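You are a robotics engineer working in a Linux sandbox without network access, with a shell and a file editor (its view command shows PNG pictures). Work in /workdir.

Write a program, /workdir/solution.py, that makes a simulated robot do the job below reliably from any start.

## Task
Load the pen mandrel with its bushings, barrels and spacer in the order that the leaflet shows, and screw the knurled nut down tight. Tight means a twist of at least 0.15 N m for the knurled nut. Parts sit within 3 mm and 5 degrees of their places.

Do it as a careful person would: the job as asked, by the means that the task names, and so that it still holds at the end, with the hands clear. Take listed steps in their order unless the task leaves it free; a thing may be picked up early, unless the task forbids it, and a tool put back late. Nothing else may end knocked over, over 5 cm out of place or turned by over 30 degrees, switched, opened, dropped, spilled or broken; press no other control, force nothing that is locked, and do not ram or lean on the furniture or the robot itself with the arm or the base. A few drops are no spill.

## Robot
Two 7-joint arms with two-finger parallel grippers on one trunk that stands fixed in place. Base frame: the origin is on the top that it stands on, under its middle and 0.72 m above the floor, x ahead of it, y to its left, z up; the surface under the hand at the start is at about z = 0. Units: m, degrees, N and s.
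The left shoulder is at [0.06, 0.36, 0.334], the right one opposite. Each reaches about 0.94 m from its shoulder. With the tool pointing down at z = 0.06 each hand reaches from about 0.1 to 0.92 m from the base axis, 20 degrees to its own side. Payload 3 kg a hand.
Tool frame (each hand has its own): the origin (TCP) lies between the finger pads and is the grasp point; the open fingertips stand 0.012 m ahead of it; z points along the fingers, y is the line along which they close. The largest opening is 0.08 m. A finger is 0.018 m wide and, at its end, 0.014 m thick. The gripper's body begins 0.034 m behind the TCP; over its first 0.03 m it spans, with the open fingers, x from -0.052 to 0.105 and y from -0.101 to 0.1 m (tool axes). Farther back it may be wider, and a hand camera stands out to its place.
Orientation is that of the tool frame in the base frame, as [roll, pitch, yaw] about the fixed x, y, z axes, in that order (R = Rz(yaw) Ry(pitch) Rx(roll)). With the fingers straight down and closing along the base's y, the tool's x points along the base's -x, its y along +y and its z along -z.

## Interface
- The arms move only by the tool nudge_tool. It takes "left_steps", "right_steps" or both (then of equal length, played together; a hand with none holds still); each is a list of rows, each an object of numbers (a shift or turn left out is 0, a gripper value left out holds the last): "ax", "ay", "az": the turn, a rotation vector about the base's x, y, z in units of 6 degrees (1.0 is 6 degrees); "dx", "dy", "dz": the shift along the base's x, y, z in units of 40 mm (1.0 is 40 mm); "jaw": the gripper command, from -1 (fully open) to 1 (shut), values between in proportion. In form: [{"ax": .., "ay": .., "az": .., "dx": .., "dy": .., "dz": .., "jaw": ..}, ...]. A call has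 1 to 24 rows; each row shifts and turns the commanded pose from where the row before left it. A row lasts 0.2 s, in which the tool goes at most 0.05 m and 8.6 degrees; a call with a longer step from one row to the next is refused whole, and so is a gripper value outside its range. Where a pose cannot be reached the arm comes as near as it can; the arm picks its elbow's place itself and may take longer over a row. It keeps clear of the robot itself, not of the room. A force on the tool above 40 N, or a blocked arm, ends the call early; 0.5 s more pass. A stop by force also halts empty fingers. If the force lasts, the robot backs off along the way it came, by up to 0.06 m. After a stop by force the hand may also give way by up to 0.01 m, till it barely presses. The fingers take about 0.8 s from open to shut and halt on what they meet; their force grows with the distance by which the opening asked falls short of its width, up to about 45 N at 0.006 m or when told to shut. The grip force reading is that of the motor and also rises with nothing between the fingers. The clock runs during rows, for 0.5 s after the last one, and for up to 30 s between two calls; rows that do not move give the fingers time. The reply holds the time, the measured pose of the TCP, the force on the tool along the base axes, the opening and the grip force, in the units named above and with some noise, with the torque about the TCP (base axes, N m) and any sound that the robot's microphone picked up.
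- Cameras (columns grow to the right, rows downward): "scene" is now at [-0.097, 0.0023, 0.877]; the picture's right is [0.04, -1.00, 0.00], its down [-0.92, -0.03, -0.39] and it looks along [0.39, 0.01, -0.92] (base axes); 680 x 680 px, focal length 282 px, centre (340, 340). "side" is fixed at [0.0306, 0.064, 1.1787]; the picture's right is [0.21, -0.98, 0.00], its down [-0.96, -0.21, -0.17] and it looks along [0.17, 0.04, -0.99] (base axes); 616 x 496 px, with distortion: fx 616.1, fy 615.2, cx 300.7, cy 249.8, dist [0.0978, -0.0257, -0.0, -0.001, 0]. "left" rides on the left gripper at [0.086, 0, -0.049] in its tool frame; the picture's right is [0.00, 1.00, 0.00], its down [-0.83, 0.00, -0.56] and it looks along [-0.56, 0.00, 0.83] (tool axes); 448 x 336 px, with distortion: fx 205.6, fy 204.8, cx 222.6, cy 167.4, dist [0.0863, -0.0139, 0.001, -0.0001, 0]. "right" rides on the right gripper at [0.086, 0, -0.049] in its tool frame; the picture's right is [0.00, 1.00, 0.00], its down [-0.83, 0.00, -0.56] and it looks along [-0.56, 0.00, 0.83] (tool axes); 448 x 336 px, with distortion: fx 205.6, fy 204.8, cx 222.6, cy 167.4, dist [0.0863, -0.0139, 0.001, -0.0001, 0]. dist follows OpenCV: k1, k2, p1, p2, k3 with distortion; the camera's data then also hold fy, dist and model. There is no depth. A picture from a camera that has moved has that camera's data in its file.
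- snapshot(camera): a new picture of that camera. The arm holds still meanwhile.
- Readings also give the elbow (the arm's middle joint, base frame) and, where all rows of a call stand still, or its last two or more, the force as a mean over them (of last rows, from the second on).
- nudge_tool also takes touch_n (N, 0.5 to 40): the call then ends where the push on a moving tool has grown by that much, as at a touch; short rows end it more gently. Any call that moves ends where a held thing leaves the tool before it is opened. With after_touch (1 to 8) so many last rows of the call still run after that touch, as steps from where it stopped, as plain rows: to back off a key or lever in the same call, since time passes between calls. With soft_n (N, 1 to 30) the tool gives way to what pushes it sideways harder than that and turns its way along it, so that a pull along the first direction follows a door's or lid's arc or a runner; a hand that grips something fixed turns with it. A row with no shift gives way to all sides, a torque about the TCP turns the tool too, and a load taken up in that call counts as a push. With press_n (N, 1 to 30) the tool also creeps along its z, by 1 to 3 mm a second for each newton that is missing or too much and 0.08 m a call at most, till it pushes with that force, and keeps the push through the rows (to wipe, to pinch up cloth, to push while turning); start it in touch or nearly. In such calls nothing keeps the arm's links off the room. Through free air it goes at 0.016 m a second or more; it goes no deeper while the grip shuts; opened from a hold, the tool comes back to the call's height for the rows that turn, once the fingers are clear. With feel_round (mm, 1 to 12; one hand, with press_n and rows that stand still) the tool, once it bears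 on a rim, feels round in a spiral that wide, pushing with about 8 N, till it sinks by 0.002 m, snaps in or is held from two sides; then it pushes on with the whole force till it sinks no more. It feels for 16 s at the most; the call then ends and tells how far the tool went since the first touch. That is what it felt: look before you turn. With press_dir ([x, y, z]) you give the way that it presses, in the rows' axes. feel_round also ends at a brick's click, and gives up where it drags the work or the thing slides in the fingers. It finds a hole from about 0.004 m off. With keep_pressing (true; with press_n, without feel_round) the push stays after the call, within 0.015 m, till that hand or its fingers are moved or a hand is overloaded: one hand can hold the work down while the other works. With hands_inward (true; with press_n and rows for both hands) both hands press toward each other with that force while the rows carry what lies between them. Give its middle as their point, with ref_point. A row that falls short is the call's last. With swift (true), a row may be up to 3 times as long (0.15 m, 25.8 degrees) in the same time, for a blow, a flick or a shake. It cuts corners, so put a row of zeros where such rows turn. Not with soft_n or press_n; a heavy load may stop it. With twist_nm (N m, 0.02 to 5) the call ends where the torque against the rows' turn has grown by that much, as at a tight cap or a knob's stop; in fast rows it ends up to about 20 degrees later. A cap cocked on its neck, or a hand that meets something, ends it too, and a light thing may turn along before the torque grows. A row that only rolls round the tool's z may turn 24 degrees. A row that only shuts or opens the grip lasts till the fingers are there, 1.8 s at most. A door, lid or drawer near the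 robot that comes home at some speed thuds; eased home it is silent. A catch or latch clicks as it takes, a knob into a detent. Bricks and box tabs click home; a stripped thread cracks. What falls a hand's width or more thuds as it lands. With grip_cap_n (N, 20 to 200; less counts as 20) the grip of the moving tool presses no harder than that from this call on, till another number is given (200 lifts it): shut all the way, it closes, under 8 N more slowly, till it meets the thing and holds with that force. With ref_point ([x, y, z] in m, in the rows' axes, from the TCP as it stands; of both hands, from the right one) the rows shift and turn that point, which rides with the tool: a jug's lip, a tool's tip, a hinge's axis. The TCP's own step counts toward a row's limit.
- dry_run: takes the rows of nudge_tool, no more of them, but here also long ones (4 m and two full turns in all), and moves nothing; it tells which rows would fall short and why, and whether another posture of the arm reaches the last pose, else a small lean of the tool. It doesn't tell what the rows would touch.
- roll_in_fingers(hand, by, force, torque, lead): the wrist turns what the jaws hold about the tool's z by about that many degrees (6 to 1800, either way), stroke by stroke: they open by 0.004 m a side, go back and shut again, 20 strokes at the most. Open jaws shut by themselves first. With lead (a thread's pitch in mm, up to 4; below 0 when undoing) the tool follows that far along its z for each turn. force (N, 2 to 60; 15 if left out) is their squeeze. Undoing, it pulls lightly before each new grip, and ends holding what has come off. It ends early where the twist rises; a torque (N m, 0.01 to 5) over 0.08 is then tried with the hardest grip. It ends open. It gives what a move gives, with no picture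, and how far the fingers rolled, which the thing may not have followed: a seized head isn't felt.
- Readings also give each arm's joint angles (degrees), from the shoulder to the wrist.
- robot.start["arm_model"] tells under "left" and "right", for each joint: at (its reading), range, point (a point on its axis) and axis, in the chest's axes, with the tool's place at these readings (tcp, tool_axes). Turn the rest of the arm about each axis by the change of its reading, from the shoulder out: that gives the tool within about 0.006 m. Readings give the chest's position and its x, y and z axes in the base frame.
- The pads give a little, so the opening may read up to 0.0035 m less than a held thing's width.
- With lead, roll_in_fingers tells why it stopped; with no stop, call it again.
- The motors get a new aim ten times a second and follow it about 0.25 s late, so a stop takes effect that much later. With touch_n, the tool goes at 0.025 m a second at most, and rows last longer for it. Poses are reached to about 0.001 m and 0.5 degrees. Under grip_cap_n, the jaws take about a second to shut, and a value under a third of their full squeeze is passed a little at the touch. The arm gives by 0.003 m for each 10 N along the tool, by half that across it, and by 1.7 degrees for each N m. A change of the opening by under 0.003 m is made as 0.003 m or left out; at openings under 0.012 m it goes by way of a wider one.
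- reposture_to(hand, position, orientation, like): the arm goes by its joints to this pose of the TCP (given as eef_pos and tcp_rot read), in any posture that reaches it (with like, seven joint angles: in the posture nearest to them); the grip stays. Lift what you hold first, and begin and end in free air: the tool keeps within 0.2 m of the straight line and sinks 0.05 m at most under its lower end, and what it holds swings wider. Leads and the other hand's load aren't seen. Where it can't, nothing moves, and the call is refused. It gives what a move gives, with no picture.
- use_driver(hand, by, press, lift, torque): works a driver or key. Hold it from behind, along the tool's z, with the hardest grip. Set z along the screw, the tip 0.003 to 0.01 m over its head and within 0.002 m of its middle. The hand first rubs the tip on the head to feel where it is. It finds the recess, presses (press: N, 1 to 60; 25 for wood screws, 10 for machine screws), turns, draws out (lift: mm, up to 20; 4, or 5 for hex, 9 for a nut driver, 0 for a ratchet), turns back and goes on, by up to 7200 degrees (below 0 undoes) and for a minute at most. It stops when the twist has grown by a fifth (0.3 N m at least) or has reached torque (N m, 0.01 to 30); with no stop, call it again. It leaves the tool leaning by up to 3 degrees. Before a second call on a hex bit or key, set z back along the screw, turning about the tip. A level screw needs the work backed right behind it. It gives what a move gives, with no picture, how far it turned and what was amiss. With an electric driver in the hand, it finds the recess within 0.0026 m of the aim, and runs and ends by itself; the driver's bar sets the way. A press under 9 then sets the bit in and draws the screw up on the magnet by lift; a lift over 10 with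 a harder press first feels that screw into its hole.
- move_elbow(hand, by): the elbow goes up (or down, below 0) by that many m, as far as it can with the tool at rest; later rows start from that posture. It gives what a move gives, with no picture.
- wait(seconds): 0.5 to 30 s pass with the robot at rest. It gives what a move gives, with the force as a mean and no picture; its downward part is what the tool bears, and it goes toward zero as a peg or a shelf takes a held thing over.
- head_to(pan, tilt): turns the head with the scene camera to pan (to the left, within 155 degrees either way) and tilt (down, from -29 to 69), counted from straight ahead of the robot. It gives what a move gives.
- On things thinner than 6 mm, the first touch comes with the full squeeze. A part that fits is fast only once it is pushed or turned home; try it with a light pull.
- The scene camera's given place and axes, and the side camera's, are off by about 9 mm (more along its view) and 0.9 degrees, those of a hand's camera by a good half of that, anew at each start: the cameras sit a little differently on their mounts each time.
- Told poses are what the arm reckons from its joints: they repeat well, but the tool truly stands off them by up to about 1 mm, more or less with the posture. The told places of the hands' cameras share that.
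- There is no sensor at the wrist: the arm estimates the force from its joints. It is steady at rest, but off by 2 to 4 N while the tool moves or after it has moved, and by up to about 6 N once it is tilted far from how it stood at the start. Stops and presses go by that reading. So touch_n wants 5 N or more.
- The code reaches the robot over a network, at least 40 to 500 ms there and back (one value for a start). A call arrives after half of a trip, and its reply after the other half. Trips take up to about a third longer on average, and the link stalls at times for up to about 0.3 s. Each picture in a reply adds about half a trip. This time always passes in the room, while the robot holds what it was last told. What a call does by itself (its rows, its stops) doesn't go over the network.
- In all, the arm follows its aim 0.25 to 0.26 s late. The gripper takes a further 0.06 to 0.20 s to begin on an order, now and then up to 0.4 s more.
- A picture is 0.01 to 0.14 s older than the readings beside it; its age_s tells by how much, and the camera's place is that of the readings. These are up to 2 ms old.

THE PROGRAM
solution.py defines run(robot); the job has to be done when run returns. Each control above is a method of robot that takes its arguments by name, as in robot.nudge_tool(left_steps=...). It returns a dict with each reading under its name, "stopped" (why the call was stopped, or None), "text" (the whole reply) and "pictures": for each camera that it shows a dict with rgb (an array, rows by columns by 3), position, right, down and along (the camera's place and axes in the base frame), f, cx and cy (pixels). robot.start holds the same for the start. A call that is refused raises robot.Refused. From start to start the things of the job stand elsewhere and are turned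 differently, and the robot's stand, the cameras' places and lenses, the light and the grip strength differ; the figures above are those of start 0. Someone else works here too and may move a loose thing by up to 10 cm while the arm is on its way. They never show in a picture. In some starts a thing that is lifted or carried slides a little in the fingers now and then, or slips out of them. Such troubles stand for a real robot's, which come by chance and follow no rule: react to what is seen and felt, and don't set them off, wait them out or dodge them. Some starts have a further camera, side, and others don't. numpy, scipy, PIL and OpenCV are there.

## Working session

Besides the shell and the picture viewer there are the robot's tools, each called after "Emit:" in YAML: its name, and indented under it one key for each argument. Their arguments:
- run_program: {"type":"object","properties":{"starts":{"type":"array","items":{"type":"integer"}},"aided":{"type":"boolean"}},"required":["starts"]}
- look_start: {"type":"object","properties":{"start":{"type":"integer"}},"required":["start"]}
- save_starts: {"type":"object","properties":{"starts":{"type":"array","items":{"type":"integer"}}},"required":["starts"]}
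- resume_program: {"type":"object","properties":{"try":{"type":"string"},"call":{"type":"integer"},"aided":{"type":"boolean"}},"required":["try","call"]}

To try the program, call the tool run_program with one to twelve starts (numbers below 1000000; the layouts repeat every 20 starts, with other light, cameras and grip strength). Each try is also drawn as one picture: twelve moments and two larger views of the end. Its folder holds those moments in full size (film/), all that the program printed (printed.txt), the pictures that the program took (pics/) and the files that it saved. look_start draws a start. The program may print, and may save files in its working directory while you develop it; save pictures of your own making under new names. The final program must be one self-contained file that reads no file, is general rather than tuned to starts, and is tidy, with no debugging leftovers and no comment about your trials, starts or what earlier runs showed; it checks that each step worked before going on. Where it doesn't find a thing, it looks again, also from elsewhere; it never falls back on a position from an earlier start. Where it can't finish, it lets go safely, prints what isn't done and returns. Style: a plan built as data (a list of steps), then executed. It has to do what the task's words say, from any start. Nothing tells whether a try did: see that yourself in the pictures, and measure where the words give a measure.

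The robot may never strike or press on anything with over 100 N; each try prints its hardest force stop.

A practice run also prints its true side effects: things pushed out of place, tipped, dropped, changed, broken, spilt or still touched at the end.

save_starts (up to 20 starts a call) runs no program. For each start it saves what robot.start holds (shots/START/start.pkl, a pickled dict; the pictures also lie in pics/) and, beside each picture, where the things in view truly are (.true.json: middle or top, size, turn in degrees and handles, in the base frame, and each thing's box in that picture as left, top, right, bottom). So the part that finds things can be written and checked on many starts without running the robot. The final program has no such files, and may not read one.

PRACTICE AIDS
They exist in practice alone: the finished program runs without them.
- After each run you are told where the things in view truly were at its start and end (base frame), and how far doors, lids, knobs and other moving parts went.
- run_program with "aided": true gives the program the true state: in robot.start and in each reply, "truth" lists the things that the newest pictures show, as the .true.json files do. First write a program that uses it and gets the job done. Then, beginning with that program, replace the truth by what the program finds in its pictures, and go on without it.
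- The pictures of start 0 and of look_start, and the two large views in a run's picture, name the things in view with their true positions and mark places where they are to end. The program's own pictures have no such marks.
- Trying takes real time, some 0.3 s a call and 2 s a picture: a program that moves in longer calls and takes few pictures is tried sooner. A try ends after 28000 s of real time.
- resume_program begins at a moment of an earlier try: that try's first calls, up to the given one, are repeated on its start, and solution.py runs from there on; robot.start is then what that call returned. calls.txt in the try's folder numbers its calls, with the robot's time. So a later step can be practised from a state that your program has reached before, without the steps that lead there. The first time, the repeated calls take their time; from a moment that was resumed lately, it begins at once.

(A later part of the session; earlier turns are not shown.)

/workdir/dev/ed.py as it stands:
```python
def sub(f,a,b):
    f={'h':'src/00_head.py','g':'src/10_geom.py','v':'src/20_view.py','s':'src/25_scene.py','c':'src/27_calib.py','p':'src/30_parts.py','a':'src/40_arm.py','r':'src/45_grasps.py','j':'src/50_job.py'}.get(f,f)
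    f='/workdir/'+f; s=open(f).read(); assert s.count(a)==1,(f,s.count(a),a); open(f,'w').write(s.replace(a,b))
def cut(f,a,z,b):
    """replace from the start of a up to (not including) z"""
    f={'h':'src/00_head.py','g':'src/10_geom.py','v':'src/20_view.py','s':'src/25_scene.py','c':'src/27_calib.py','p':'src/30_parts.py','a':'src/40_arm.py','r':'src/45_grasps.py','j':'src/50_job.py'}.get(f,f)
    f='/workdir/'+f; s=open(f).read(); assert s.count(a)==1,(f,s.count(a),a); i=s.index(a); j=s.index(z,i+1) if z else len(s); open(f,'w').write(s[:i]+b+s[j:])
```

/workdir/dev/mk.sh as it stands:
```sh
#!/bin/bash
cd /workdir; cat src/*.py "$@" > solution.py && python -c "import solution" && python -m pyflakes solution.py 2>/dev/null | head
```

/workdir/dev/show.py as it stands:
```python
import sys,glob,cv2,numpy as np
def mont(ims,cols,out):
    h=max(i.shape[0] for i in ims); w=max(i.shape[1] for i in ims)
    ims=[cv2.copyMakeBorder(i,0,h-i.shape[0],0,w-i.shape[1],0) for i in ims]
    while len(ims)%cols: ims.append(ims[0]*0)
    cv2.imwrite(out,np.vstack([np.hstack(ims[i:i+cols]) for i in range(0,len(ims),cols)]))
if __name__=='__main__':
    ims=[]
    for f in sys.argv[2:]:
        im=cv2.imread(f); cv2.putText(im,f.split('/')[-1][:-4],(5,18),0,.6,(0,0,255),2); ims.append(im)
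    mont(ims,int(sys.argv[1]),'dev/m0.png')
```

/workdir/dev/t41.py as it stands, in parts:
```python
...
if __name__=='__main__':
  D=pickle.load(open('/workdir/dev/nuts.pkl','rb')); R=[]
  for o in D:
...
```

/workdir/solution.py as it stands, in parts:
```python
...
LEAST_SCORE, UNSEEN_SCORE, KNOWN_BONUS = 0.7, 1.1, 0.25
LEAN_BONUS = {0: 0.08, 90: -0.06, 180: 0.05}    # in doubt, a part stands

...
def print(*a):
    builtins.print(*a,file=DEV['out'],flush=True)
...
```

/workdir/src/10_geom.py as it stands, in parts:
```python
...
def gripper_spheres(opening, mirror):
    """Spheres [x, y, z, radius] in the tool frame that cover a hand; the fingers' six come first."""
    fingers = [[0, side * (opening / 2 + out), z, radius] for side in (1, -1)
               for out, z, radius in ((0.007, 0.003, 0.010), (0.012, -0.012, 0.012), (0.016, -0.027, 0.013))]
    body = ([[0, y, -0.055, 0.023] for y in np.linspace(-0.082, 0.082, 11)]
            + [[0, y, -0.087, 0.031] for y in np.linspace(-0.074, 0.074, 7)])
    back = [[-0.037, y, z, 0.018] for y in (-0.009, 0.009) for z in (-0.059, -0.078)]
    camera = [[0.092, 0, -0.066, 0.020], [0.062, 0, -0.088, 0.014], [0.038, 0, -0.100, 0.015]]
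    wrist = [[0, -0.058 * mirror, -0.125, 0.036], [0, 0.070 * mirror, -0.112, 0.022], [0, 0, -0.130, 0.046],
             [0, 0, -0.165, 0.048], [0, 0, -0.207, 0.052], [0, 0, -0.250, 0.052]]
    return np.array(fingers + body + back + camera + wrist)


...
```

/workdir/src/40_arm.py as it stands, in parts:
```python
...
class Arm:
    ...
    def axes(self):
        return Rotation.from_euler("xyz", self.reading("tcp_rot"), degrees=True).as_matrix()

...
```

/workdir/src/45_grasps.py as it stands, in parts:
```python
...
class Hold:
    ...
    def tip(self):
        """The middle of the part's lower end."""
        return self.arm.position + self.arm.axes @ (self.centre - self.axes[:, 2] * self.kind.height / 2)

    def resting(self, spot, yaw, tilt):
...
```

```bash
cd /workdir; cat > /tmp/e1.py <<'E'
import sys; sys.path.insert(0,'/workdir/dev')
from ed import *
sub('r','''        return self.arm.position + self.arm.axes @ (self.centre - self.axes[:, 2] * self.kind.height / 2)
''','''        bore = self.arm.axes @ self.axes[:, 2]
        return self.arm.position + self.arm.axes @ self.centre - np.sign(bore[2]) * bore * self.kind.height / 2
''')
sub('g','''    wrist = [[0, -0.058 * mirror, -0.125, 0.036], [0, 0.070 * mirror, -0.112, 0.022], [0, 0, -0.130, 0.046],
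             [0, 0, -0.165, 0.048], [0, 0, -0.207, 0.052], [0, 0, -0.250, 0.052]]
''','''    wrist = [[0, -0.058 * mirror, -0.125, 0.036], *[[x, 0.066 * mirror, -0.108, 0.022] for x in (-0.012, 0.012)],
             [0, 0, -0.130, 0.046], [0, 0, -0.165, 0.048], [0, 0, -0.207, 0.052], [0, 0, -0.250, 0.052]]
''')
E
python /tmp/e1.py; dev/mk.sh dev/log.py; cat dev/t11.py; cat dev/t41.py; (time python dev/t11.py 0 5 2 4 14) 2>&1 | tail -60
```

```text
from sim import *
import json
"""planner-only walk through a layout"""
def setup(s):
    job=Job(FakeRobot(s)); T=json.load(open(f'shots/{s}/pics/000_scene.true.json'))['things']
    job.foot=np.array({4:[.2,.1,0],5:[.2,.1,0],1:[.2,0,0],3:[.2,0,0],14:[.2,0,0],15:[.2,-.05,0]}.get(s%20,[.25,.15,0]))
    allT=[t for k in (s%20,s%20+20) for f in glob.glob(f'shots/{k}/pics/*.true.json') for t in json.load(open(f))['things']]
    L=[x for x in allT if 'leaflet' in x['name']]; L=L[0] if L else dict(centre=[.594,.052,0] if s==0 else [.56,.15,0],yaw=-93)
    job.leaflet=np.r_[(np.array(L['centre'])-heading(L['yaw']+90)*.0945)[:2],L['yaw']+90]
    P=[]
    for p in true_parts(allT):
        if not any(np.linalg.norm(p.centre-q.centre)<.01 for q in P): P.append(p)
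    job.parts=P
    job.loader=min(job.arms,key=lambda arm: abs(np.linalg.norm((job.rod-arm.chain.shoulder)[:2])-0.48))
    for a in job.arms: put(job,a,a.parked)
    return job
if __name__=='__main__':
  def short(k): return k.name.split()[-2 if k.square else 0][:5]
  def txt(t): return '%s%s%d/t%d/g%d'%('' if t.for_rod else '*',t.arm.side[0],t.reach.merit,t.reach.pose[4],t.reach.clearance*1e3) if t else 'NONE'
  for s in map(int,sys.argv[1:]):
    job=setup(s); out=[]; t0=time.time(); state={}
    def pick(t): job.parts.remove(t.part); state['t']=t; out.append(short(t.part.kind)+':'+txt(t))
    def put_down(tilt):
        t=state['t']; sp=job.free_spots(t.arm); out.append('->%s(%d)'%(sp[0][:2].round(2),len(sp))); job.parts.append(Part(t.part.kind,sp[0]+t.part.kind.height/2*UP,20))
    job.pick,job.put_down,job.carry_to_rod,job.seek=pick,put_down,lambda tilt:True,lambda f:None
    job.make_room(); out.append('|')
    for k in ORDER:
        try: job.fetch(k)
        except Trouble as e: out.append('!!!'+str(e)); job.parts=[p for p in job.parts if p.kind is not k]
        job.loaded.append(k)
    print(s,job.loader.side,' '.join(out),'%ds'%(time.time()-t0),flush=True)
from data import *
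def view_of(r):
    pic=dict(r['pic'],rgb=cv2.imdecode(r['png'],1))
    arm=types.SimpleNamespace(position=r['tcp'],camera_axes=r['camera_axes'],camera_place=r['camera_place'],opening=r['opening'],mount=r['mount'])
    return View(pic,arm).study([],None)
if __name__=='__main__':
  D=pickle.load(open('/workdir/dev/nuts.pkl','rb')); R=[]
  for o in D:
    v=view_of(o['r'])
    if not v.sees(o['c']+.012*heading(np.arange(0,360,60))).all(): continue
    s=[fit_part(Part(NUT,o['c'],0,l),[v],.004).score for l in (0,180)]
    R.append((o['tilt'],o['d'],np.degrees(np.arccos((v.place-o['c'])[2]/o['d'])),s[1]-s[0],max(s)))
  R=np.array(R); np.save('/workdir/dev/nutR.npy',R)
  for lo,hi in ((0,.16),(.16,.23),(.23,.4)):
    for t in (0,180):
        m=(R[:,0]==t)&(R[:,1]>lo)&(R[:,1]<=hi)&(R[:,4]>.8); print(lo,hi,t,m.sum(),np.percentile(R[m,3],[0,5,25,50,75,95,100]).round(2))
0 right | steel:r-2/t0/g33 walnu:r-6/t30/g30 brass:r-4/t-20/g26 maple:r-45/t-30/g4 steel:r-6/t0/g21 space:r0/t0/g45 knurl:r-3/t0/g34 10s
5 right steel:*r-23/t-15/g10 ->[ 0.33 -0.05](4) | steel:r0/t0/g45 walnu:r-20/t-40/g11 brass:r-18/t-5/g9 maple:*l-57/t55/g4 ->[ 0.33 -0.05](4) maple:r0/t0/g58 steel:r-2/t10/g34 space:r-6/t30/g27 knurl:r-12/t0/g11 65s
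2 right | steel:r-3/t0/g34 walnu:r-6/t30/g36 brass:r-5/t0/g24 maple:*r-53/t0/g7 ->[ 0.35 -0.04](4) maple:r0/t0/g54 steel:r-5/t-10/g21 space:r0/t0/g45 knurl:r-4/t0/g24 31s
4 right | steel:r-2/t0/g27 walnu:r-4/t-10/g26 brass:r-2/t0/g37 maple:r-30/t0/g5 steel:r-4/t20/g29 space:r-5/t0/g19 knurl:r0/t0/g37 28s
14 right steel:*l-37/t0/g3 ->[ 0.35 -0.06](4) | steel:r-1/t0/g36 walnu:r-3/t-10/g31 brass:r-1/t0/g29 maple:r-6/t30/g30 steel:r-4/t20/g28 space:r-27/t50/g7 knurl:*l-21/t-20/g24 ->[ 0.35 -0.06](4) knurl:r-1/t0/g40 33s

real	2m50.708s
user	2m49.955s
sys	0m0.515s
```

```bash
cd /workdir; cat dev/reg.py; cat dev/mc.py; cat dev/data.py; cat dev/sim.py; ls runs | tail -30; du -sh runs; df -h /workdir | tail -1
```

```text
"""perception regression: the calibration views and triples of later looks, from scratch, against truth"""
import sys; sys.path.insert(0,'/workdir/dev')
from sim import *
def check(job,V,tag):
    T=[]
    for v in V:
        for p in true_parts(v.truth or [],.05):
            if not any(np.linalg.norm(p.centre-q.centre)<.004 for q in T) and np.linalg.norm((p.centre-job.rod)[:2])>.01: T.append(p)
    F=find_parts(V,grid([0.27, 0], [0.40, 0.75], 0.002, 0.01),ORDER[len(job.loaded):],[]); out=[]; good=0
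    for t in T:
        if not best_views(V,t.centre): continue
        m=[f for f in F if f.kind is t.kind and np.linalg.norm(f.centre-t.centre)<.004 and (f.lean==90)==(60<t.lean<120)]
        if m: F.remove(m[0]); good+=1
        else: out.append('MISS %s %s l%d'%(t.kind.name[:7],(t.centre*1e3).round().astype(int),t.lean))
    out+=['FALSE %s %s l%d s%.2f'%(f.kind.name[:7],(f.centre*1e3).round().astype(int),f.lean,f.score) for f in F]
    if out: print(tag,*out,flush=True)
    return good,sum('MISS' in o for o in out),len(F)
tot=np.zeros(3,int)
for name in sys.argv[1:]:
    st,A=load_run(name); n0=max(v.n for v in A if v.who=='calibrate')+14
    job,_,_=job_at(name,n0); arm={a.side:a for a in job.arms}; last={v.side:v.r['mount'] for v in A}
    V=[v for v in A if v.n<=n0]
    for v in V: v.remount(last[v.side]); job.study(arm[v.side],v)
    tot+=check(job,V,name+' all')
    for v in [v for v in A if v.n>n0 and v.who=='look' and not v.r['held'] and v.tcp[2]>.2][::2]:
        job.loaded=[[k for k in KINDS if k.name==x][0] for x in v.r['loaded']]
        job.study(arm[v.side],v); tot+=check(job,[v],'%s %d'%(name,v.n))
print('good miss false',tot)
"""kinematic Monte Carlo: a part lies at a random place; can it be brought over the rod?  mc.py first last"""
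import sys; sys.path.insert(0,'/workdir/dev')
from sim import *
from t11 import setup
def setj(arm,j):
    tcp,tool,_,_=arm.chain.forward(j); r=dict(arm.link.readings)
    r[arm.side+'_eef_pos']=tcp; r[arm.side+'_tcp_rot']=Rotation.from_matrix(tool).as_euler('xyz',degrees=True); r[arm.side+'_joint angles']=j
    arm.link.readings=r
def play(self,positions,attitudes,**o):
    for p,a in zip(positions,attitudes):
        pose=self.as_pose(p,a); j,sp=self.chain.track(self.joints,np.array([pose,pose])); setj(self,j[-1]); self.last_yaw=pose[3]
        if sp[-1]<-1: self.aim=self.position,self.axes; return 'SIM limit %.0f'%sp[-1]
    self.aim=positions[-1],attitudes[-1]
def swivel(self,posture):
    if np.abs(posture-self.joints).max()>4: setj(self,self.chain.track(posture,np.array([self.pose]*3))[0][-1])
W={}
def set_opening(self,o):
    r=dict(self.link.readings); r[self.side+'_gripper_width']=o if o else W['span']-.001; self.link.readings=r
Arm.play,Arm.swivel,Arm.set_opening,Arm.look=play,swivel,set_opening,lambda s:None
Job.look=lambda s,a:None; Job.update=lambda s,v:None; Job.seek=lambda s,f:None; Hold.has_slid=lambda s:False
Link.call=lambda s,*a,**k:{}
def follow(s,p,v): W['part']=p; return p
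Job.follow=follow
_pick=Job.pick
def pick(s,t):
    W['span']=t.span
    W['log'].append('%s%s%d/t%d/g%d'%('' if t.for_rod else '*',t.arm.side[0],t.reach.merit,t.reach.pose[4],t.reach.clearance*1e3)+('' if t.part.kind is W['kind'] else '(other)')); _pick(s,t)
Job.pick=pick
def case(seed):
    rng=np.random.default_rng(seed); s=int(rng.integers(20)); job=setup(s); k=int(rng.integers(7)); kind=ORDER[k]
    for a in job.arms: a.aim=a.position,a.axes
    for x in ORDER[:k+1]:
        c=[p for p in job.parts if p.kind is x]
        if c: job.parts.remove(c[0]); old=c[0]
        else: old=Part(x,job.rod+[.1,0,0])
    job.loaded=list(ORDER[:k]); lean=int(rng.choice([0,90,90,180] if kind.hub else [0,90]))
    while True:
        f=rng.choice([0,1,rng.random()]); xy=old.centre*f+job.rod*(1-f)+rng.normal(0,rng.choice([.03,.06,.15]),3)
        floor=FOOT[2] if distance(xy*[1,1,0]+.01*UP,job.mandrel([])[:1])<0 else 0
        p=Part(kind,np.r_[xy[:2],floor+(kind.width if lean==90 else kind.height)/2],rng.uniform(-180,180),lean)
        core=p.centre+np.outer([-.4,0,.4],p.axes[:,2])*kind.height
        obs=job.obstacles(job.arms[0])
        if -.1<xy[0]<.62 and abs(xy[1])<.55 and distance(core,obs).min()>kind.width/2-.001: break
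    job.parts.append(p); W.update(log=[],kind=kind); t0=time.time(); ok=False
    for attempt in range(4):
        try:
            if attempt: job.recover()
            job.fetch(kind); ok=True; break
        except Trouble as e: W['log'].append('!'+str(e)[-38:])
    print(seed,'ok  ' if ok else 'FAIL','L%d'%s,job.rod[:2],k,kind.name.split()[-2 if kind.square or k in(0,2,4) else -1],(p.centre*1e3).round().astype(int),'yaw %d lean %d'%(p.yaw,lean),' '.join(W['log']),'%ds'%(time.time()-t0),flush=True)
    return job
if __name__=='__main__':
    for seed in (range(int(sys.argv[1]),int(sys.argv[2])) if len(sys.argv)==3 else map(int,sys.argv[1].split(','))): case(seed)
import sys,pickle,glob,types,time
sys.path.insert(0,'/workdir/dev')
exec(''.join(open(f).read() for f in sorted(glob.glob('/workdir/src/*.py'))))
from show import mont
np.set_printoptions(precision=3,suppress=True,linewidth=190)
def load_run(name):
    d=pickle.load(open(f'/workdir/runs/{name}/views.pkl','rb')); out=[]
    for r in d['views']:
        pic=dict(r['pic'],rgb=cv2.imdecode(r['png'],1))
        arm=types.SimpleNamespace(position=r['tcp'],camera_axes=r['camera_axes'],camera_place=r['camera_place'],opening=r['opening'],mount=r['mount'])
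        v=View(pic,arm); v.r=r; v.side=r['side']; v.n=r['n']; v.who=r['who']; v.truth=r['truth']; out.append(v)
    return d['start'],out
def true_parts(things,low=.035):
    out=[]
    for t in things:
        k=[k for k in KINDS if k.name in t['name']]
        if k and t['centre'][2]<low: out.append(Part(k[0],np.array(t['centre']),t['yaw'],float(t['tilt'])))
    return out
def crop(v,p,half=.02,size=150):
    c=v.project(p); d=(p-v.place)@v.axes[:,2]; s=half*v.focal[0]/d
    M=np.array([[2*s/size,0,c[0]-s],[0,2*s/size,c[1]-s]])
    return cv2.warpAffine(v.rgb,M,(size,size),flags=cv2.INTER_CUBIC|cv2.WARP_INVERSE_MAP).clip(0,255).astype(np.uint8)[:,:,::-1].copy(),M
RUNS=['008_start0','008_start1']+['009_start%d'%s for s in (2,3,6,8,11,13,15,19)]
from data import *
class FakeRobot:
    class Refused(Exception): pass
    def __init__(s,n): s.start=pickle.load(open(f'/workdir/shots/{n%40}/start.pkl','rb'))
def put(job,arm,joints):
    joints=np.array(joints,float)
    tcp,tool,_,_=arm.chain.forward(joints); r=dict(job.link.readings)
    r[arm.side+'_eef_pos']=tcp; r[arm.side+'_tcp_rot']=Rotation.from_matrix(tool).as_euler('xyz',degrees=True); r[arm.side+'_joint angles']=joints
    job.link.readings=r; arm.last_yaw=(joints[0]+joints[2]-joints[6])*(1 if arm.side=='right' else -1); arm.last_yaw=arm.pose[3]
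def job_at(name,n):
    st,V=load_run(name); v=[v for v in V if v.n<=n][-1]; s=int(name.split('start')[1])
    job=Job(FakeRobot(s)); job.foot,job.leaflet=v.r['foot'],v.r['leaflet']
    for a in job.arms: put(job,a,v.r['joints'][a.side])
    job.loader=min(job.arms,key=lambda arm: abs(np.linalg.norm((job.rod-arm.chain.shoulder)[:2])-0.48))
    job.loaded=[[k for k in KINDS if k.name==x][0] for x in v.r['loaded']]
    return job,V,v
def nearest(centres,radii,obs):
    g=np.array([distance(centres,[o])-radii for o in obs]); i=np.unravel_index(g.argmin(),g.shape); return 'gap %.1f mm obstacle %d %s sphere %s'%(g.min()*1e3,i[0],obs[i[0]][0],i[1:])
034_start7
034_start8
034_start9
035_start5
036_start7
037_start10
037_start11
037_start12
037_start13
037_start14
037_start15
037_start16
037_start17
037_start18
037_start19
037_start5
037_start9
038_start7
039_start40
039_start42
039_start43
039_start44
039_start45
039_start49
039_start50
039_start51
039_start52
039_start54
039_start63
039_start65
2.3G	runs
/dev/vda        252G  4.1G   78G   5% /
```

```bash
cd /workdir; python - <<'E'
import sys; sys.path.insert(0,'/workdir/dev')
from ed import *
sub('p','LEAN_BONUS = {0: 0.08, 90: -0.06, 180: 0.05}    # in doubt, a part stands','LEAN_BONUS = {0: 0.08, 90: -0.06, 180: 0.19}    # evens out how readily each posture fits')
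E
dev/mk.sh; awk 'length>120{print FILENAME":"FNR": "length}' src/*.py; grep -l -i crack runs/03*/log.txt; grep -h -o "heard: [a-z ,]*" runs/03[79]*/log.txt | sort | uniq -c; python -m pyflakes solution.py; python - <<'E'
import re
s=open('/workdir/solution.py').read()
names=set(re.findall(r'def (\w+)',s))|set(n for l in re.findall(r'^([A-Z_, ]+) =',s,re.M) for n in l.split(', '))|set(re.findall(r'self\.(\w+)',s))
print([n for n in names if len(re.findall(r'\b'+n+r'\b',s))<2])
E
```

```text
src/10_geom.py:180: 127
src/10_geom.py:228: 125
src/10_geom.py:247: 121
src/20_view.py:81: 122
src/20_view.py:99: 126
src/25_scene.py:27: 127
src/25_scene.py:38: 122
src/25_scene.py:47: 124
src/27_calib.py:41: 122
src/27_calib.py:78: 143
src/30_parts.py:76: 126
src/30_parts.py:91: 130
src/30_parts.py:98: 128
src/30_parts.py:100: 127
src/30_parts.py:109: 131
src/30_parts.py:123: 128
src/30_parts.py:126: 121
src/30_parts.py:143: 121
src/30_parts.py:164: 134
src/30_parts.py:194: 132
src/30_parts.py:214: 124
src/40_arm.py:152: 123
src/45_grasps.py:141: 124
src/50_job.py:55: 127
src/50_job.py:80: 132
src/50_job.py:141: 125
src/50_job.py:210: 136
src/50_job.py:211: 135
src/50_job.py:225: 134
src/50_job.py:262: 129
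src/50_job.py:325: 123
src/50_job.py:359: 125
src/50_job.py:407: 122
     23 heard: thud
     35 heard: thud 
['LEAFLET_DEPTH', 'run']
python3.13: No module named pyflakes
```

```bash
cd /workdir; for r in runs/039*; do echo $r $(grep -c "thread_on touch_n=10" $r/log.txt) $(grep -c "Could not" $r/log.txt) $(grep -c "left the tool" $r/log.txt) $(tail -1 $r/log.txt) $(grep -o " t [0-9.]*" $r/log.txt | tail -1); done; ls runs/039_start42; cat runs/039_start42/printed.txt; grep twists runs/039_start42/log.txt
```

```text
runs/039_start40 6 0 0 real s 944 t 728.7
runs/039_start42 6 4 6 real s 1279 t 908.2
runs/039_start43 6 0 0 real s 1146 t 941.4
runs/039_start44 6 0 0 real s 1293 t 962.5
runs/039_start45 6 15 14 real s 2097 t 1604.2
runs/039_start49 6 0 0 real s 1180 t 902.1
runs/039_start50 9 0 0 real s 1133 t 793.4
runs/039_start51 8 1 2 real s 1483 t 1020.5
runs/039_start52 6 1 0 real s 1043 t 812.9
runs/039_start54 6 1 0 real s 1116 t 829.0
runs/039_start63 6 0 0 real s 1085 t 864.5
runs/039_start65 25 3 2 real s 1718 t 1321.9
calls.txt
film
film.png
log.txt
pics
printed.txt
solution.py
views.pkl
The mandrel is loaded and the nut is tight.
   twists [ 0.01  0.25  0.05 -0.16  0.05  0.    0.16] 41.3 [ 53.6  10.1  16.2 127.3  -4.1  43.1  78. ]
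   twists [ 0.16  0.02 -0.05  0.06  0.05 -0.12  0.08] 41.1 [ 62.7  10.4   7.1 127.5  -2.   42.4  76.3]
   twists [ 0.15  0.08 -0.18 -0.04 -0.03  0.14  0.06] 41.2 [ 59.4  10.4  10.3 127.4  -2.7  42.6  77.6]
   twists [ 0.01  0.03  0.09  0.23 -0.06 -0.03 -0.06] 40.8 [ 56.9  10.5  12.8 127.5  -3.4  42.3  77.8]
   twists [ 0.09  0.04  0.05 -0.02  0.03  0.05 -0.02] 41.2 [ 54.7  10.6  15.1 127.5  -4.2  42.3  78. ]
   twists [-0.03  0.03  0.03 -0.06  0.05  0.04 -0.07] 40.5 [ 53.   10.6  16.8 127.8  -4.7  41.9  77.5]
   twists [ 0.07  0.09  0.31 -0.04  0.21  0.18 -0.17] 40.8 [ 51.8  10.8  18.1 127.6  -5.3  42.2  77.8]
   twists [ 0.09 -0.06 -0.01  0.1   0.12  0.04  0.1 ] 41.0 [ 49.5  10.9  20.3 127.5  -5.5  42.4  77.3]
   twists [ 0.12 -0.03  0.31  0.07  0.11  0.35  0.36] 40.3 [ 48.   11.1  21.7 127.3  -6.3  42.6  77.8]
   twists [-0.02  0.3   0.32  0.33  0.33  0.01  0.25] 40.8 [ 48.6  11.   21.1 127.5  -6.   42.3  77.1]
```

```bash
cd /workdir; cat > dev/tw.py <<'E'
import sys,re,glob,numpy as np
np.set_printoptions(precision=2,suppress=True,linewidth=200)
for f in sorted(sum([glob.glob(f'/workdir/runs/{a}*/log.txt') for a in sys.argv[1:]],[])):
    L=open(f).read(); T=[np.array(m.split(),float) for m in re.findall(r'twists \[([^\]]*)\]',L)]
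    if len(T)<3: continue
    F=re.findall(r'twists \[[^\]]*\] (\S+)',L)
    h=re.findall(r'nut height (\S+)',L)
    print(f.split('/')[-2],len(T),F[-1],np.array([t.mean() for t in T]),'last',T[-1],[x[:6] for x in h])
E
python dev/tw.py 034 037 039
```

```text
037_start10 12 39.2 [0.06 0.13 0.04 0.08 0.02 0.04 0.02 0.04 0.06 0.18 0.17 0.19] last [0.09 0.02 0.25 0.25 0.31 0.28 0.14] ['0.1775']
037_start11 11 21.7 [-0.   -0.1  -0.08 -0.03 -0.04 -0.09 -0.07 -0.05  0.02  0.04 -0.  ] last [-0.05  0.06 -0.11 -0.15 -0.06  0.1   0.18] ['0.1785']
037_start13 11 44.4 [ 0.08 -0.01 -0.03  0.01  0.01  0.05  0.04 -0.01  0.06  0.25  0.21] last [0.01 0.14 0.3  0.37 0.17 0.29 0.19] ['0.178']
037_start15 12 41.9 [-0.01 -0.04 -0.01  0.04 -0.04 -0.09 -0.04  0.01 -0.02  0.08  0.17  0.07] last [ 0.07  0.16  0.09  0.13  0.26  0.02 -0.24] ['0.1784']
037_start16 12 35.4 [0.09 0.03 0.06 0.04 0.05 0.05 0.05 0.06 0.08 0.15 0.19 0.2 ] last [0.22 0.32 0.24 0.03 0.14 0.22 0.26] ['0.1785']
037_start17 12 36.6 [-0.02 -0.13 -0.13 -0.12 -0.1  -0.12 -0.13 -0.13 -0.09  0.06  0.    0.06] last [-0.03  0.08  0.2   0.21  0.01  0.06 -0.13] ['0.1782']
037_start18 11 39.1 [0.15 0.19 0.18 0.17 0.13 0.15 0.16 0.21 0.24 0.37 0.33] last [0.42 0.52 0.37 0.39 0.2  0.09 0.34] ['0.1785']
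037_start19 13 28.2 [-0.08 -0.11 -0.15 -0.11 -0.12 -0.15 -0.15 -0.12 -0.16 -0.08 -0.07 -0.05 -0.06] last [-0.12 -0.02  0.05 -0.03 -0.06 -0.1  -0.15] ['0.1785']
037_start5 11 34.7 [-0.06 -0.07 -0.04 -0.1  -0.07 -0.13 -0.1  -0.09 -0.09  0.03  0.1 ] last [ 0.07 -0.16  0.17  0.11  0.26  0.23  0.  ] ['0.179']
037_start9 13 28.3 [0.05 0.03 0.03 0.06 0.04 0.07 0.07 0.04 0.08 0.16 0.14 0.09 0.15] last [0.14 0.12 0.08 0.15 0.23 0.18 0.12] ['0.1795']
039_start40 11 30.8 [-0.   -0.01 -0.12 -0.12 -0.09 -0.05 -0.08 -0.1  -0.04 -0.01  0.04] last [ 0.13  0.04 -0.06  0.06 -0.06  0.    0.14] ['0.1785']
039_start42 10 40.8 [ 0.05  0.03  0.03  0.03  0.03 -0.    0.09  0.05  0.18  0.22] last [-0.02  0.3   0.32  0.33  0.33  0.01  0.25] ['0.1785']
039_start43 10 36.0 [ 0.11  0.04  0.03 -0.01 -0.03  0.06  0.04  0.04  0.07  0.15] last [ 0.09  0.33  0.19  0.35  0.19  0.05 -0.14] ['0.179']
039_start44 16 29.2 [ 0.1   0.1  -0.    0.06  0.01  0.03  0.03 -0.02  0.03  0.06  0.05  0.08  0.07  0.13  0.07  0.05] last [-0.1  -0.09  0.02  0.2   0.16  0.1   0.08] ['0.178']
039_start45 11 23.0 [0.27 0.27 0.21 0.18 0.2  0.27 0.21 0.28 0.29 0.29 0.33] last [0.42 0.25 0.15 0.18 0.47 0.4  0.47] ['0.1785']
039_start49 11 33.0 [0.13 0.11 0.07 0.08 0.01 0.02 0.07 0.06 0.08 0.22 0.2 ] last [0.29 0.22 0.15 0.15 0.21 0.02 0.37] ['0.179']
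039_start50 12 33.4 [ 0.08 -0.1  -0.1  -0.06 -0.09 -0.08 -0.07 -0.05 -0.05 -0.02  0.05  0.07] last [ 0.01  0.05 -0.08 -0.02  0.25  0.12  0.13] ['0.1782']
039_start51 11 43.1 [0.09 0.1  0.08 0.07 0.07 0.06 0.07 0.07 0.12 0.29 0.23] last [0.22 0.07 0.15 0.35 0.25 0.3  0.25] ['0.1785']
039_start52 11 29.8 [-0.01 -0.07 -0.05 -0.03 -0.1  -0.12 -0.03 -0.07 -0.07  0.1   0.15] last [ 0.05  0.08  0.16 -0.1   0.24  0.32  0.32] ['0.1795']
039_start54 10 41.2 [ 0.01  0.01 -0.01 -0.04 -0.07 -0.08 -0.05 -0.    0.05  0.2 ] last [ 0.49  0.22  0.24  0.04  0.04 -0.03  0.39] ['0.1794']
039_start63 11 28.9 [ 0.18  0.05 -0.    0.03  0.01  0.01 -0.03 -0.02  0.12  0.1   0.2 ] last [0.05 0.29 0.18 0.25 0.29 0.09 0.22] ['0.1785']
039_start65 11 41.3 [ 0.08 -0.04  0.02  0.06  0.07 -0.03  0.02  0.12  0.07  0.22  0.27] last [0.25 0.18 0.13 0.3  0.39 0.35 0.29] ['0.1782']
```

```bash
cd /workdir; ls dev | tr '\n' ' '; ls runs | tr '\n' ' '; grep -l "twist_nm\|roll_in_fingers" runs/*/solution.py | tr '\n' ' '; ls *.md *.txt dev/*.md dev/*.txt 2>/dev/null
```

```text
aid.py base.py bases.pkl c1.py cal.py cal2.py cam.py ckpt.py collect.py d1.py d2.py d3.py d4.py d5.py data.py dryB.pkl dryS.pkl dryT.pkl e1.py e2.py e3.py e4.py e5.py ed.py feas.py feas2.py feas3.py findbase.py geo.py held.pkl held_scores.pkl kin.py leaf.py log.py m0.png m1.png mc mc.py mk.sh montage.py mount0_left.npy mount0_right.npy mount1_left.npy mount1_right.npy mounts.pkl nutR.npy nuts.pkl p1.py probe.pkl probe1.py probe2.py probe3.py probe4.py probe5.py reg.py rodlook.py show.py sim.py sum.py t1.py t10.py t11.py t12.py t13.py t14.py t15.py t16.py t17.py t18.py t19.py t2.py t20.py t21.py t22.py t23.py t24.py t25.py t26.py t27.py t28.py t29.py t3.py t30.py t31.py t32.py t33.py t34.py t35.py t36.py t37.py t38.py t39.py t4.py t40.py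 t41.py t5.py t6.py t7.py t8.py t9.py tw.py v1.py v2.py v3.py v4.py v5.py v6.py 002_start0 003_start0 004_start0 005_start19 007_start7 008_start0 008_start1 009_start11 009_start13 009_start15 009_start19 009_start2 009_start3 009_start6 009_start8 010_start0 010_start1 011_start0 011_start1 012_start0 013_start0 014_start0 015_start0 015_start13 015_start15 015_start3 016_start13 017_start13 018_start13 019_start13 020_start13 021_start13 022_start13 023_start0 024_start0 025_start0 026_start3 027_start0 028_start3 029_start20 029_start21 029_start22 029_start23 029_start24 029_start3 030_start0 031_start0 031_start23 031_start3 031_start4 032_start3 033_start0 034_start1 034_start2 034_start3 034_start5 034_start6 034_start7 034_start8 034_start9 035_start5 036_start7 037_start10 037_start11 037_start12 037_start13 037_start14 037_start15 037_start16 037_start17 037_start18 037_start19 037_start5 037_start9 038_start7 039_start40 039_start42 039_start43 039_start44 039_start45 039_start49 039_start50 039_start51 039_start52 039_start54 039_start63 039_start65 runs/007_start7/solution.py runs/008_start0/solution.py runs/008_start1/solution.py runs/009_start11/solution.py runs/009_start13/solution.py runs/009_start15/solution.py runs/009_start19/solution.py runs/009_start2/solution.py runs/009_start3/solution.py runs/009_start6/solution.py runs/009_start8/solution.py runs/010_start0/solution.py runs/010_start1/solution.py runs/011_start0/solution.py runs/011_start1/solution.py runs/015_start0/solution.py runs/015_start13/solution.py runs/015_start15/solution.py runs/015_start3/solution.py runs/016_start13/solution.py runs/017_start13/solution.py runs/018_start13/solution.py runs/019_start13/solution.py runs/020_start13/solution.py runs/021_start13/solution.py runs/022_start13/solution.py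 runs/023_start0/solution.py runs/024_start0/solution.py runs/025_start0/solution.py runs/026_start3/solution.py runs/027_start0/solution.py runs/028_start3/solution.py runs/030_start0/solution.py runs/031_start0/solution.py runs/031_start23/solution.py runs/031_start3/solution.py runs/031_start4/solution.py runs/034_start1/solution.py runs/034_start2/solution.py runs/034_start3/solution.py runs/034_start5/solution.py runs/034_start6/solution.py runs/034_start7/solution.py runs/034_start8/solution.py runs/034_start9/solution.py runs/037_start10/solution.py runs/037_start11/solution.py runs/037_start12/solution.py runs/037_start13/solution.py runs/037_start14/solution.py runs/037_start15/solution.py runs/037_start16/solution.py runs/037_start17/solution.py runs/037_start18/solution.py runs/037_start19/solution.py runs/037_start5/solution.py runs/037_start9/solution.py runs/039_start40/solution.py runs/039_start42/solution.py runs/039_start43/solution.py runs/039_start44/solution.py runs/039_start45/solution.py runs/039_start49/solution.py runs/039_start50/solution.py runs/039_start51/solution.py runs/039_start52/solution.py runs/039_start54/solution.py runs/039_start63/solution.py runs/039_start65/solution.py 
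```

```bash
cd /workdir; grep -n -B9 "twists" runs/039_start45/log.txt | tail -44 | cut -c1-170; tail -5 runs/039_start45/calls.txt | cut -c1-200
```

```text
--
811-  653 nudg r wind_back [199.9, 99.1, 195.2] [180.0, 0.1, 61.7] F [-1.6, -0.7, 1.1] Tz 0.32 w 0.0374 t 1508.7 
812-  654 nudg r tighten [200.4, 99.0, 195.2] [180.0, 0.1, 61.7] F [0.4, -1.8, 0.9] Tz 0.45 w 0.0233 t 1509.6 
813-  655 nudg r stroke [200.2, 99.2, 195.1] [-180.0, 0.1, 26.9] F [-0.8, -0.7, 1.0] Tz 0.22 w 0.0233 t 1511.4 
814-  656 nudg r stroke [200.0, 99.6, 194.9] [179.9, 0.1, -8.3] F [-1.8, 0.1, 1.2] Tz 0.28 w 0.0233 t 1513.4 
815-  657 nudg r stroke [200.2, 99.9, 194.8] [179.9, 0.1, -43.1] F [-0.9, -0.5, -0.5] Tz 0.32 w 0.0233 t 1515.3 
816-  658 nudg r stroke [200.5, 100.1, 194.7] [179.9, 0.1, -78.3] F [-1.4, 2.9, 0.7] Tz 0.38 w 0.0233 t 1517.3 
817-  659 nudg r stroke [200.7, 99.9, 194.8] [179.9, 0.4, -113.1] F [1.7, 4.5, 0.3] Tz 0.29 w 0.0233 t 1519.2 
818-  660 nudg r stroke [201.0, 99.7, 194.7] [-180.0, 0.2, -148.4] F [0.7, 0.1, 0.3] Tz 0.2 w 0.0233 t 1521.2 
819-  661 nudg r stroke [201.0, 99.4, 194.6] [-180.0, 0.4, 176.7] F [1.8, 0.7, -0.2] Tz 0.29 w 0.0233 t 1523.1 
820:   twists [0.22 0.28 0.32 0.38 0.29 0.2  0.29] 23.2 [ 40.1   1.   32.9 140.3  -1.4  38.8  77.4]
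--
823-  664 nudg r wind_back [200.1, 99.3, 194.9] [-179.9, 0.3, 61.9] F [-2.3, -0.4, 0.0] Tz 0.22 w 0.0374 t 1532.7 
824-  665 nudg r tighten [200.5, 99.1, 194.9] [-179.9, 0.3, 61.8] F [-0.9, -1.4, 0.1] Tz 0.3 w 0.0231 t 1533.8 
825-  666 nudg r stroke [200.3, 99.2, 194.8] [180.0, 0.3, 27.0] F [-1.9, -0.4, -0.1] Tz 0.16 w 0.0231 t 1535.6 
826-  667 nudg r stroke [200.3, 99.4, 194.7] [-180.0, 0.3, -8.2] F [-1.3, 0.1, 0.7] Tz 0.39 w 0.0231 t 1537.6 
827-  668 nudg r stroke [200.4, 99.6, 194.6] [180.0, 0.2, -43.1] F [-1.4, -1.1, -0.5] Tz 0.24 w 0.0231 t 1539.5 
828-  669 nudg r stroke [200.6, 99.7, 194.5] [-180.0, 0.2, -78.0] F [-2.7, 0.5, -0.2] Tz 0.19 w 0.0231 t 1541.5 
829-  670 nudg r stroke [200.7, 99.7, 194.4] [179.9, 0.2, -113.3] F [0.8, -0.9, 0.0] Tz 0.41 w 0.0231 t 1543.4 
830-  671 nudg r stroke [200.3, 99.2, 194.3] [180.0, 0.3, -147.9] F [-2.4, -0.4, 0.4] Tz 0.33 w 0.0231 t 1545.4 
831-  672 nudg r stroke [199.8, 99.5, 194.3] [-180.0, 0.1, 176.9] F [-1.0, -1.3, 0.5] Tz 0.29 w 0.0231 t 1547.3 
832:   twists [0.16 0.39 0.24 0.19 0.41 0.33 0.29] 22.8 [ 39.3   1.   33.8 140.3  -1.1  38.8  76.9]
--
835-  675 nudg r wind_back [199.6, 99.8, 195.4] [179.9, 0.1, 61.3] F [-2.1, -0.7, -0.3] Tz 0.31 w 0.0372 t 1557.0 
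836-  676 nudg r tighten [200.5, 99.3, 195.4] [179.9, 0.1, 61.2] F [-2.0, -1.5, -0.3] Tz 0.06 w 0.0233 t 1558.1 
837-  677 nudg r stroke [200.5, 99.4, 195.3] [179.9, 0.2, 26.6] F [-0.9, -1.4, 0.3] Tz 0.24 w 0.0231 t 1560.1 
838-  678 nudg r stroke [200.2, 99.5, 195.3] [179.9, 0.1, -8.7] F [-0.9, 0.1, 0.2] Tz 0.11 w 0.0229 t 1562.1 
839-  679 nudg r stroke [200.2, 99.7, 195.3] [180.0, 0.1, -43.5] F [-1.0, 0.6, 0.1] Tz 0.37 w 0.0229 t 1564.0 
840-  680 nudg r stroke [200.5, 99.6, 195.3] [-179.9, 0.2, -78.3] F [-2.3, -1.5, 1.1] Tz 0.49 w 0.0229 t 1566.0 
841-  681 nudg r stroke [200.5, 99.5, 195.3] [-179.8, 0.2, -113.3] F [2.1, -0.3, 0.2] Tz 0.44 w 0.0231 t 1568.0 
842-  682 nudg r stroke [200.3, 99.3, 195.2] [180.0, 0.1, -148.5] F [-0.8, 0.7, -1.0] Tz 0.22 w 0.0233 t 1569.9 
843-  683 nudg r stroke [200.5, 99.4, 195.0] [-179.9, 0.2, 176.3] F [-1.2, -2.9, 2.1] Tz 0.16 w 0.0233 t 1571.9 
844:   twists [0.24 0.11 0.37 0.49 0.44 0.22 0.16] 22.8 [ 38.4   1.   34.5 140.2  -1.3  39.   77.7]
--
847-  686 nudg r wind_back [200.3, 99.8, 195.2] [179.9, 0.3, 61.8] F [-1.2, -0.5, -0.9] Tz 0.23 w 0.0372 t 1581.8 
848-  687 nudg r tighten [200.8, 99.5, 195.0] [179.9, 0.3, 61.7] F [0.5, -1.4, -0.7] Tz 0.24 w 0.0233 t 1582.9 
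849-  688 nudg r stroke [200.5, 99.2, 195.0] [179.8, 0.3, 27.0] F [-0.8, -0.9, 0.7] Tz 0.42 w 0.0233 t 1584.7 
850-  689 nudg r stroke [200.4, 99.4, 195.0] [179.8, 0.3, -8.1] F [-2.1, -0.2, 0.1] Tz 0.25 w 0.0231 t 1586.5 
851-  690 nudg r stroke [200.5, 99.6, 195.0] [179.9, 0.3, -43.1] F [-1.4, -2.3, 1.4] Tz 0.15 w 0.0229 t 1588.2 
852-  691 nudg r stroke [200.6, 99.7, 194.9] [180.0, 0.3, -78.0] F [-1.6, -0.5, -0.5] Tz 0.18 w 0.0229 t 1590.0 
853-  692 nudg r stroke [200.6, 99.1, 194.9] [-180.0, 0.3, -113.0] F [0.1, -1.5, 0.2] Tz 0.47 w 0.0231 t 1591.8 
854-  693 nudg r stroke [200.5, 99.1, 194.9] [179.9, 0.0, -148.0] F [-1.4, 0.0, 0.4] Tz 0.4 w 0.0233 t 1593.5 
855-  694 nudg r stroke [199.9, 99.3, 194.8] [-180.0, 0.2, 177.1] F [-0.5, -0.3, -0.4] Tz 0.47 w 0.0233 t 1595.3 
856:   twists [0.42 0.25 0.15 0.18 0.47 0.4  0.47] 23.0 [ 37.9   0.9  35.2 140.3  -1.1  38.8  76.9]
695 1596.2 s nudge_tool
696 1596.3 s snapshot
697 1597.7 s nudge_tool
698 1602.8 s nudge_tool
699 1604.2 s reposture_to
```

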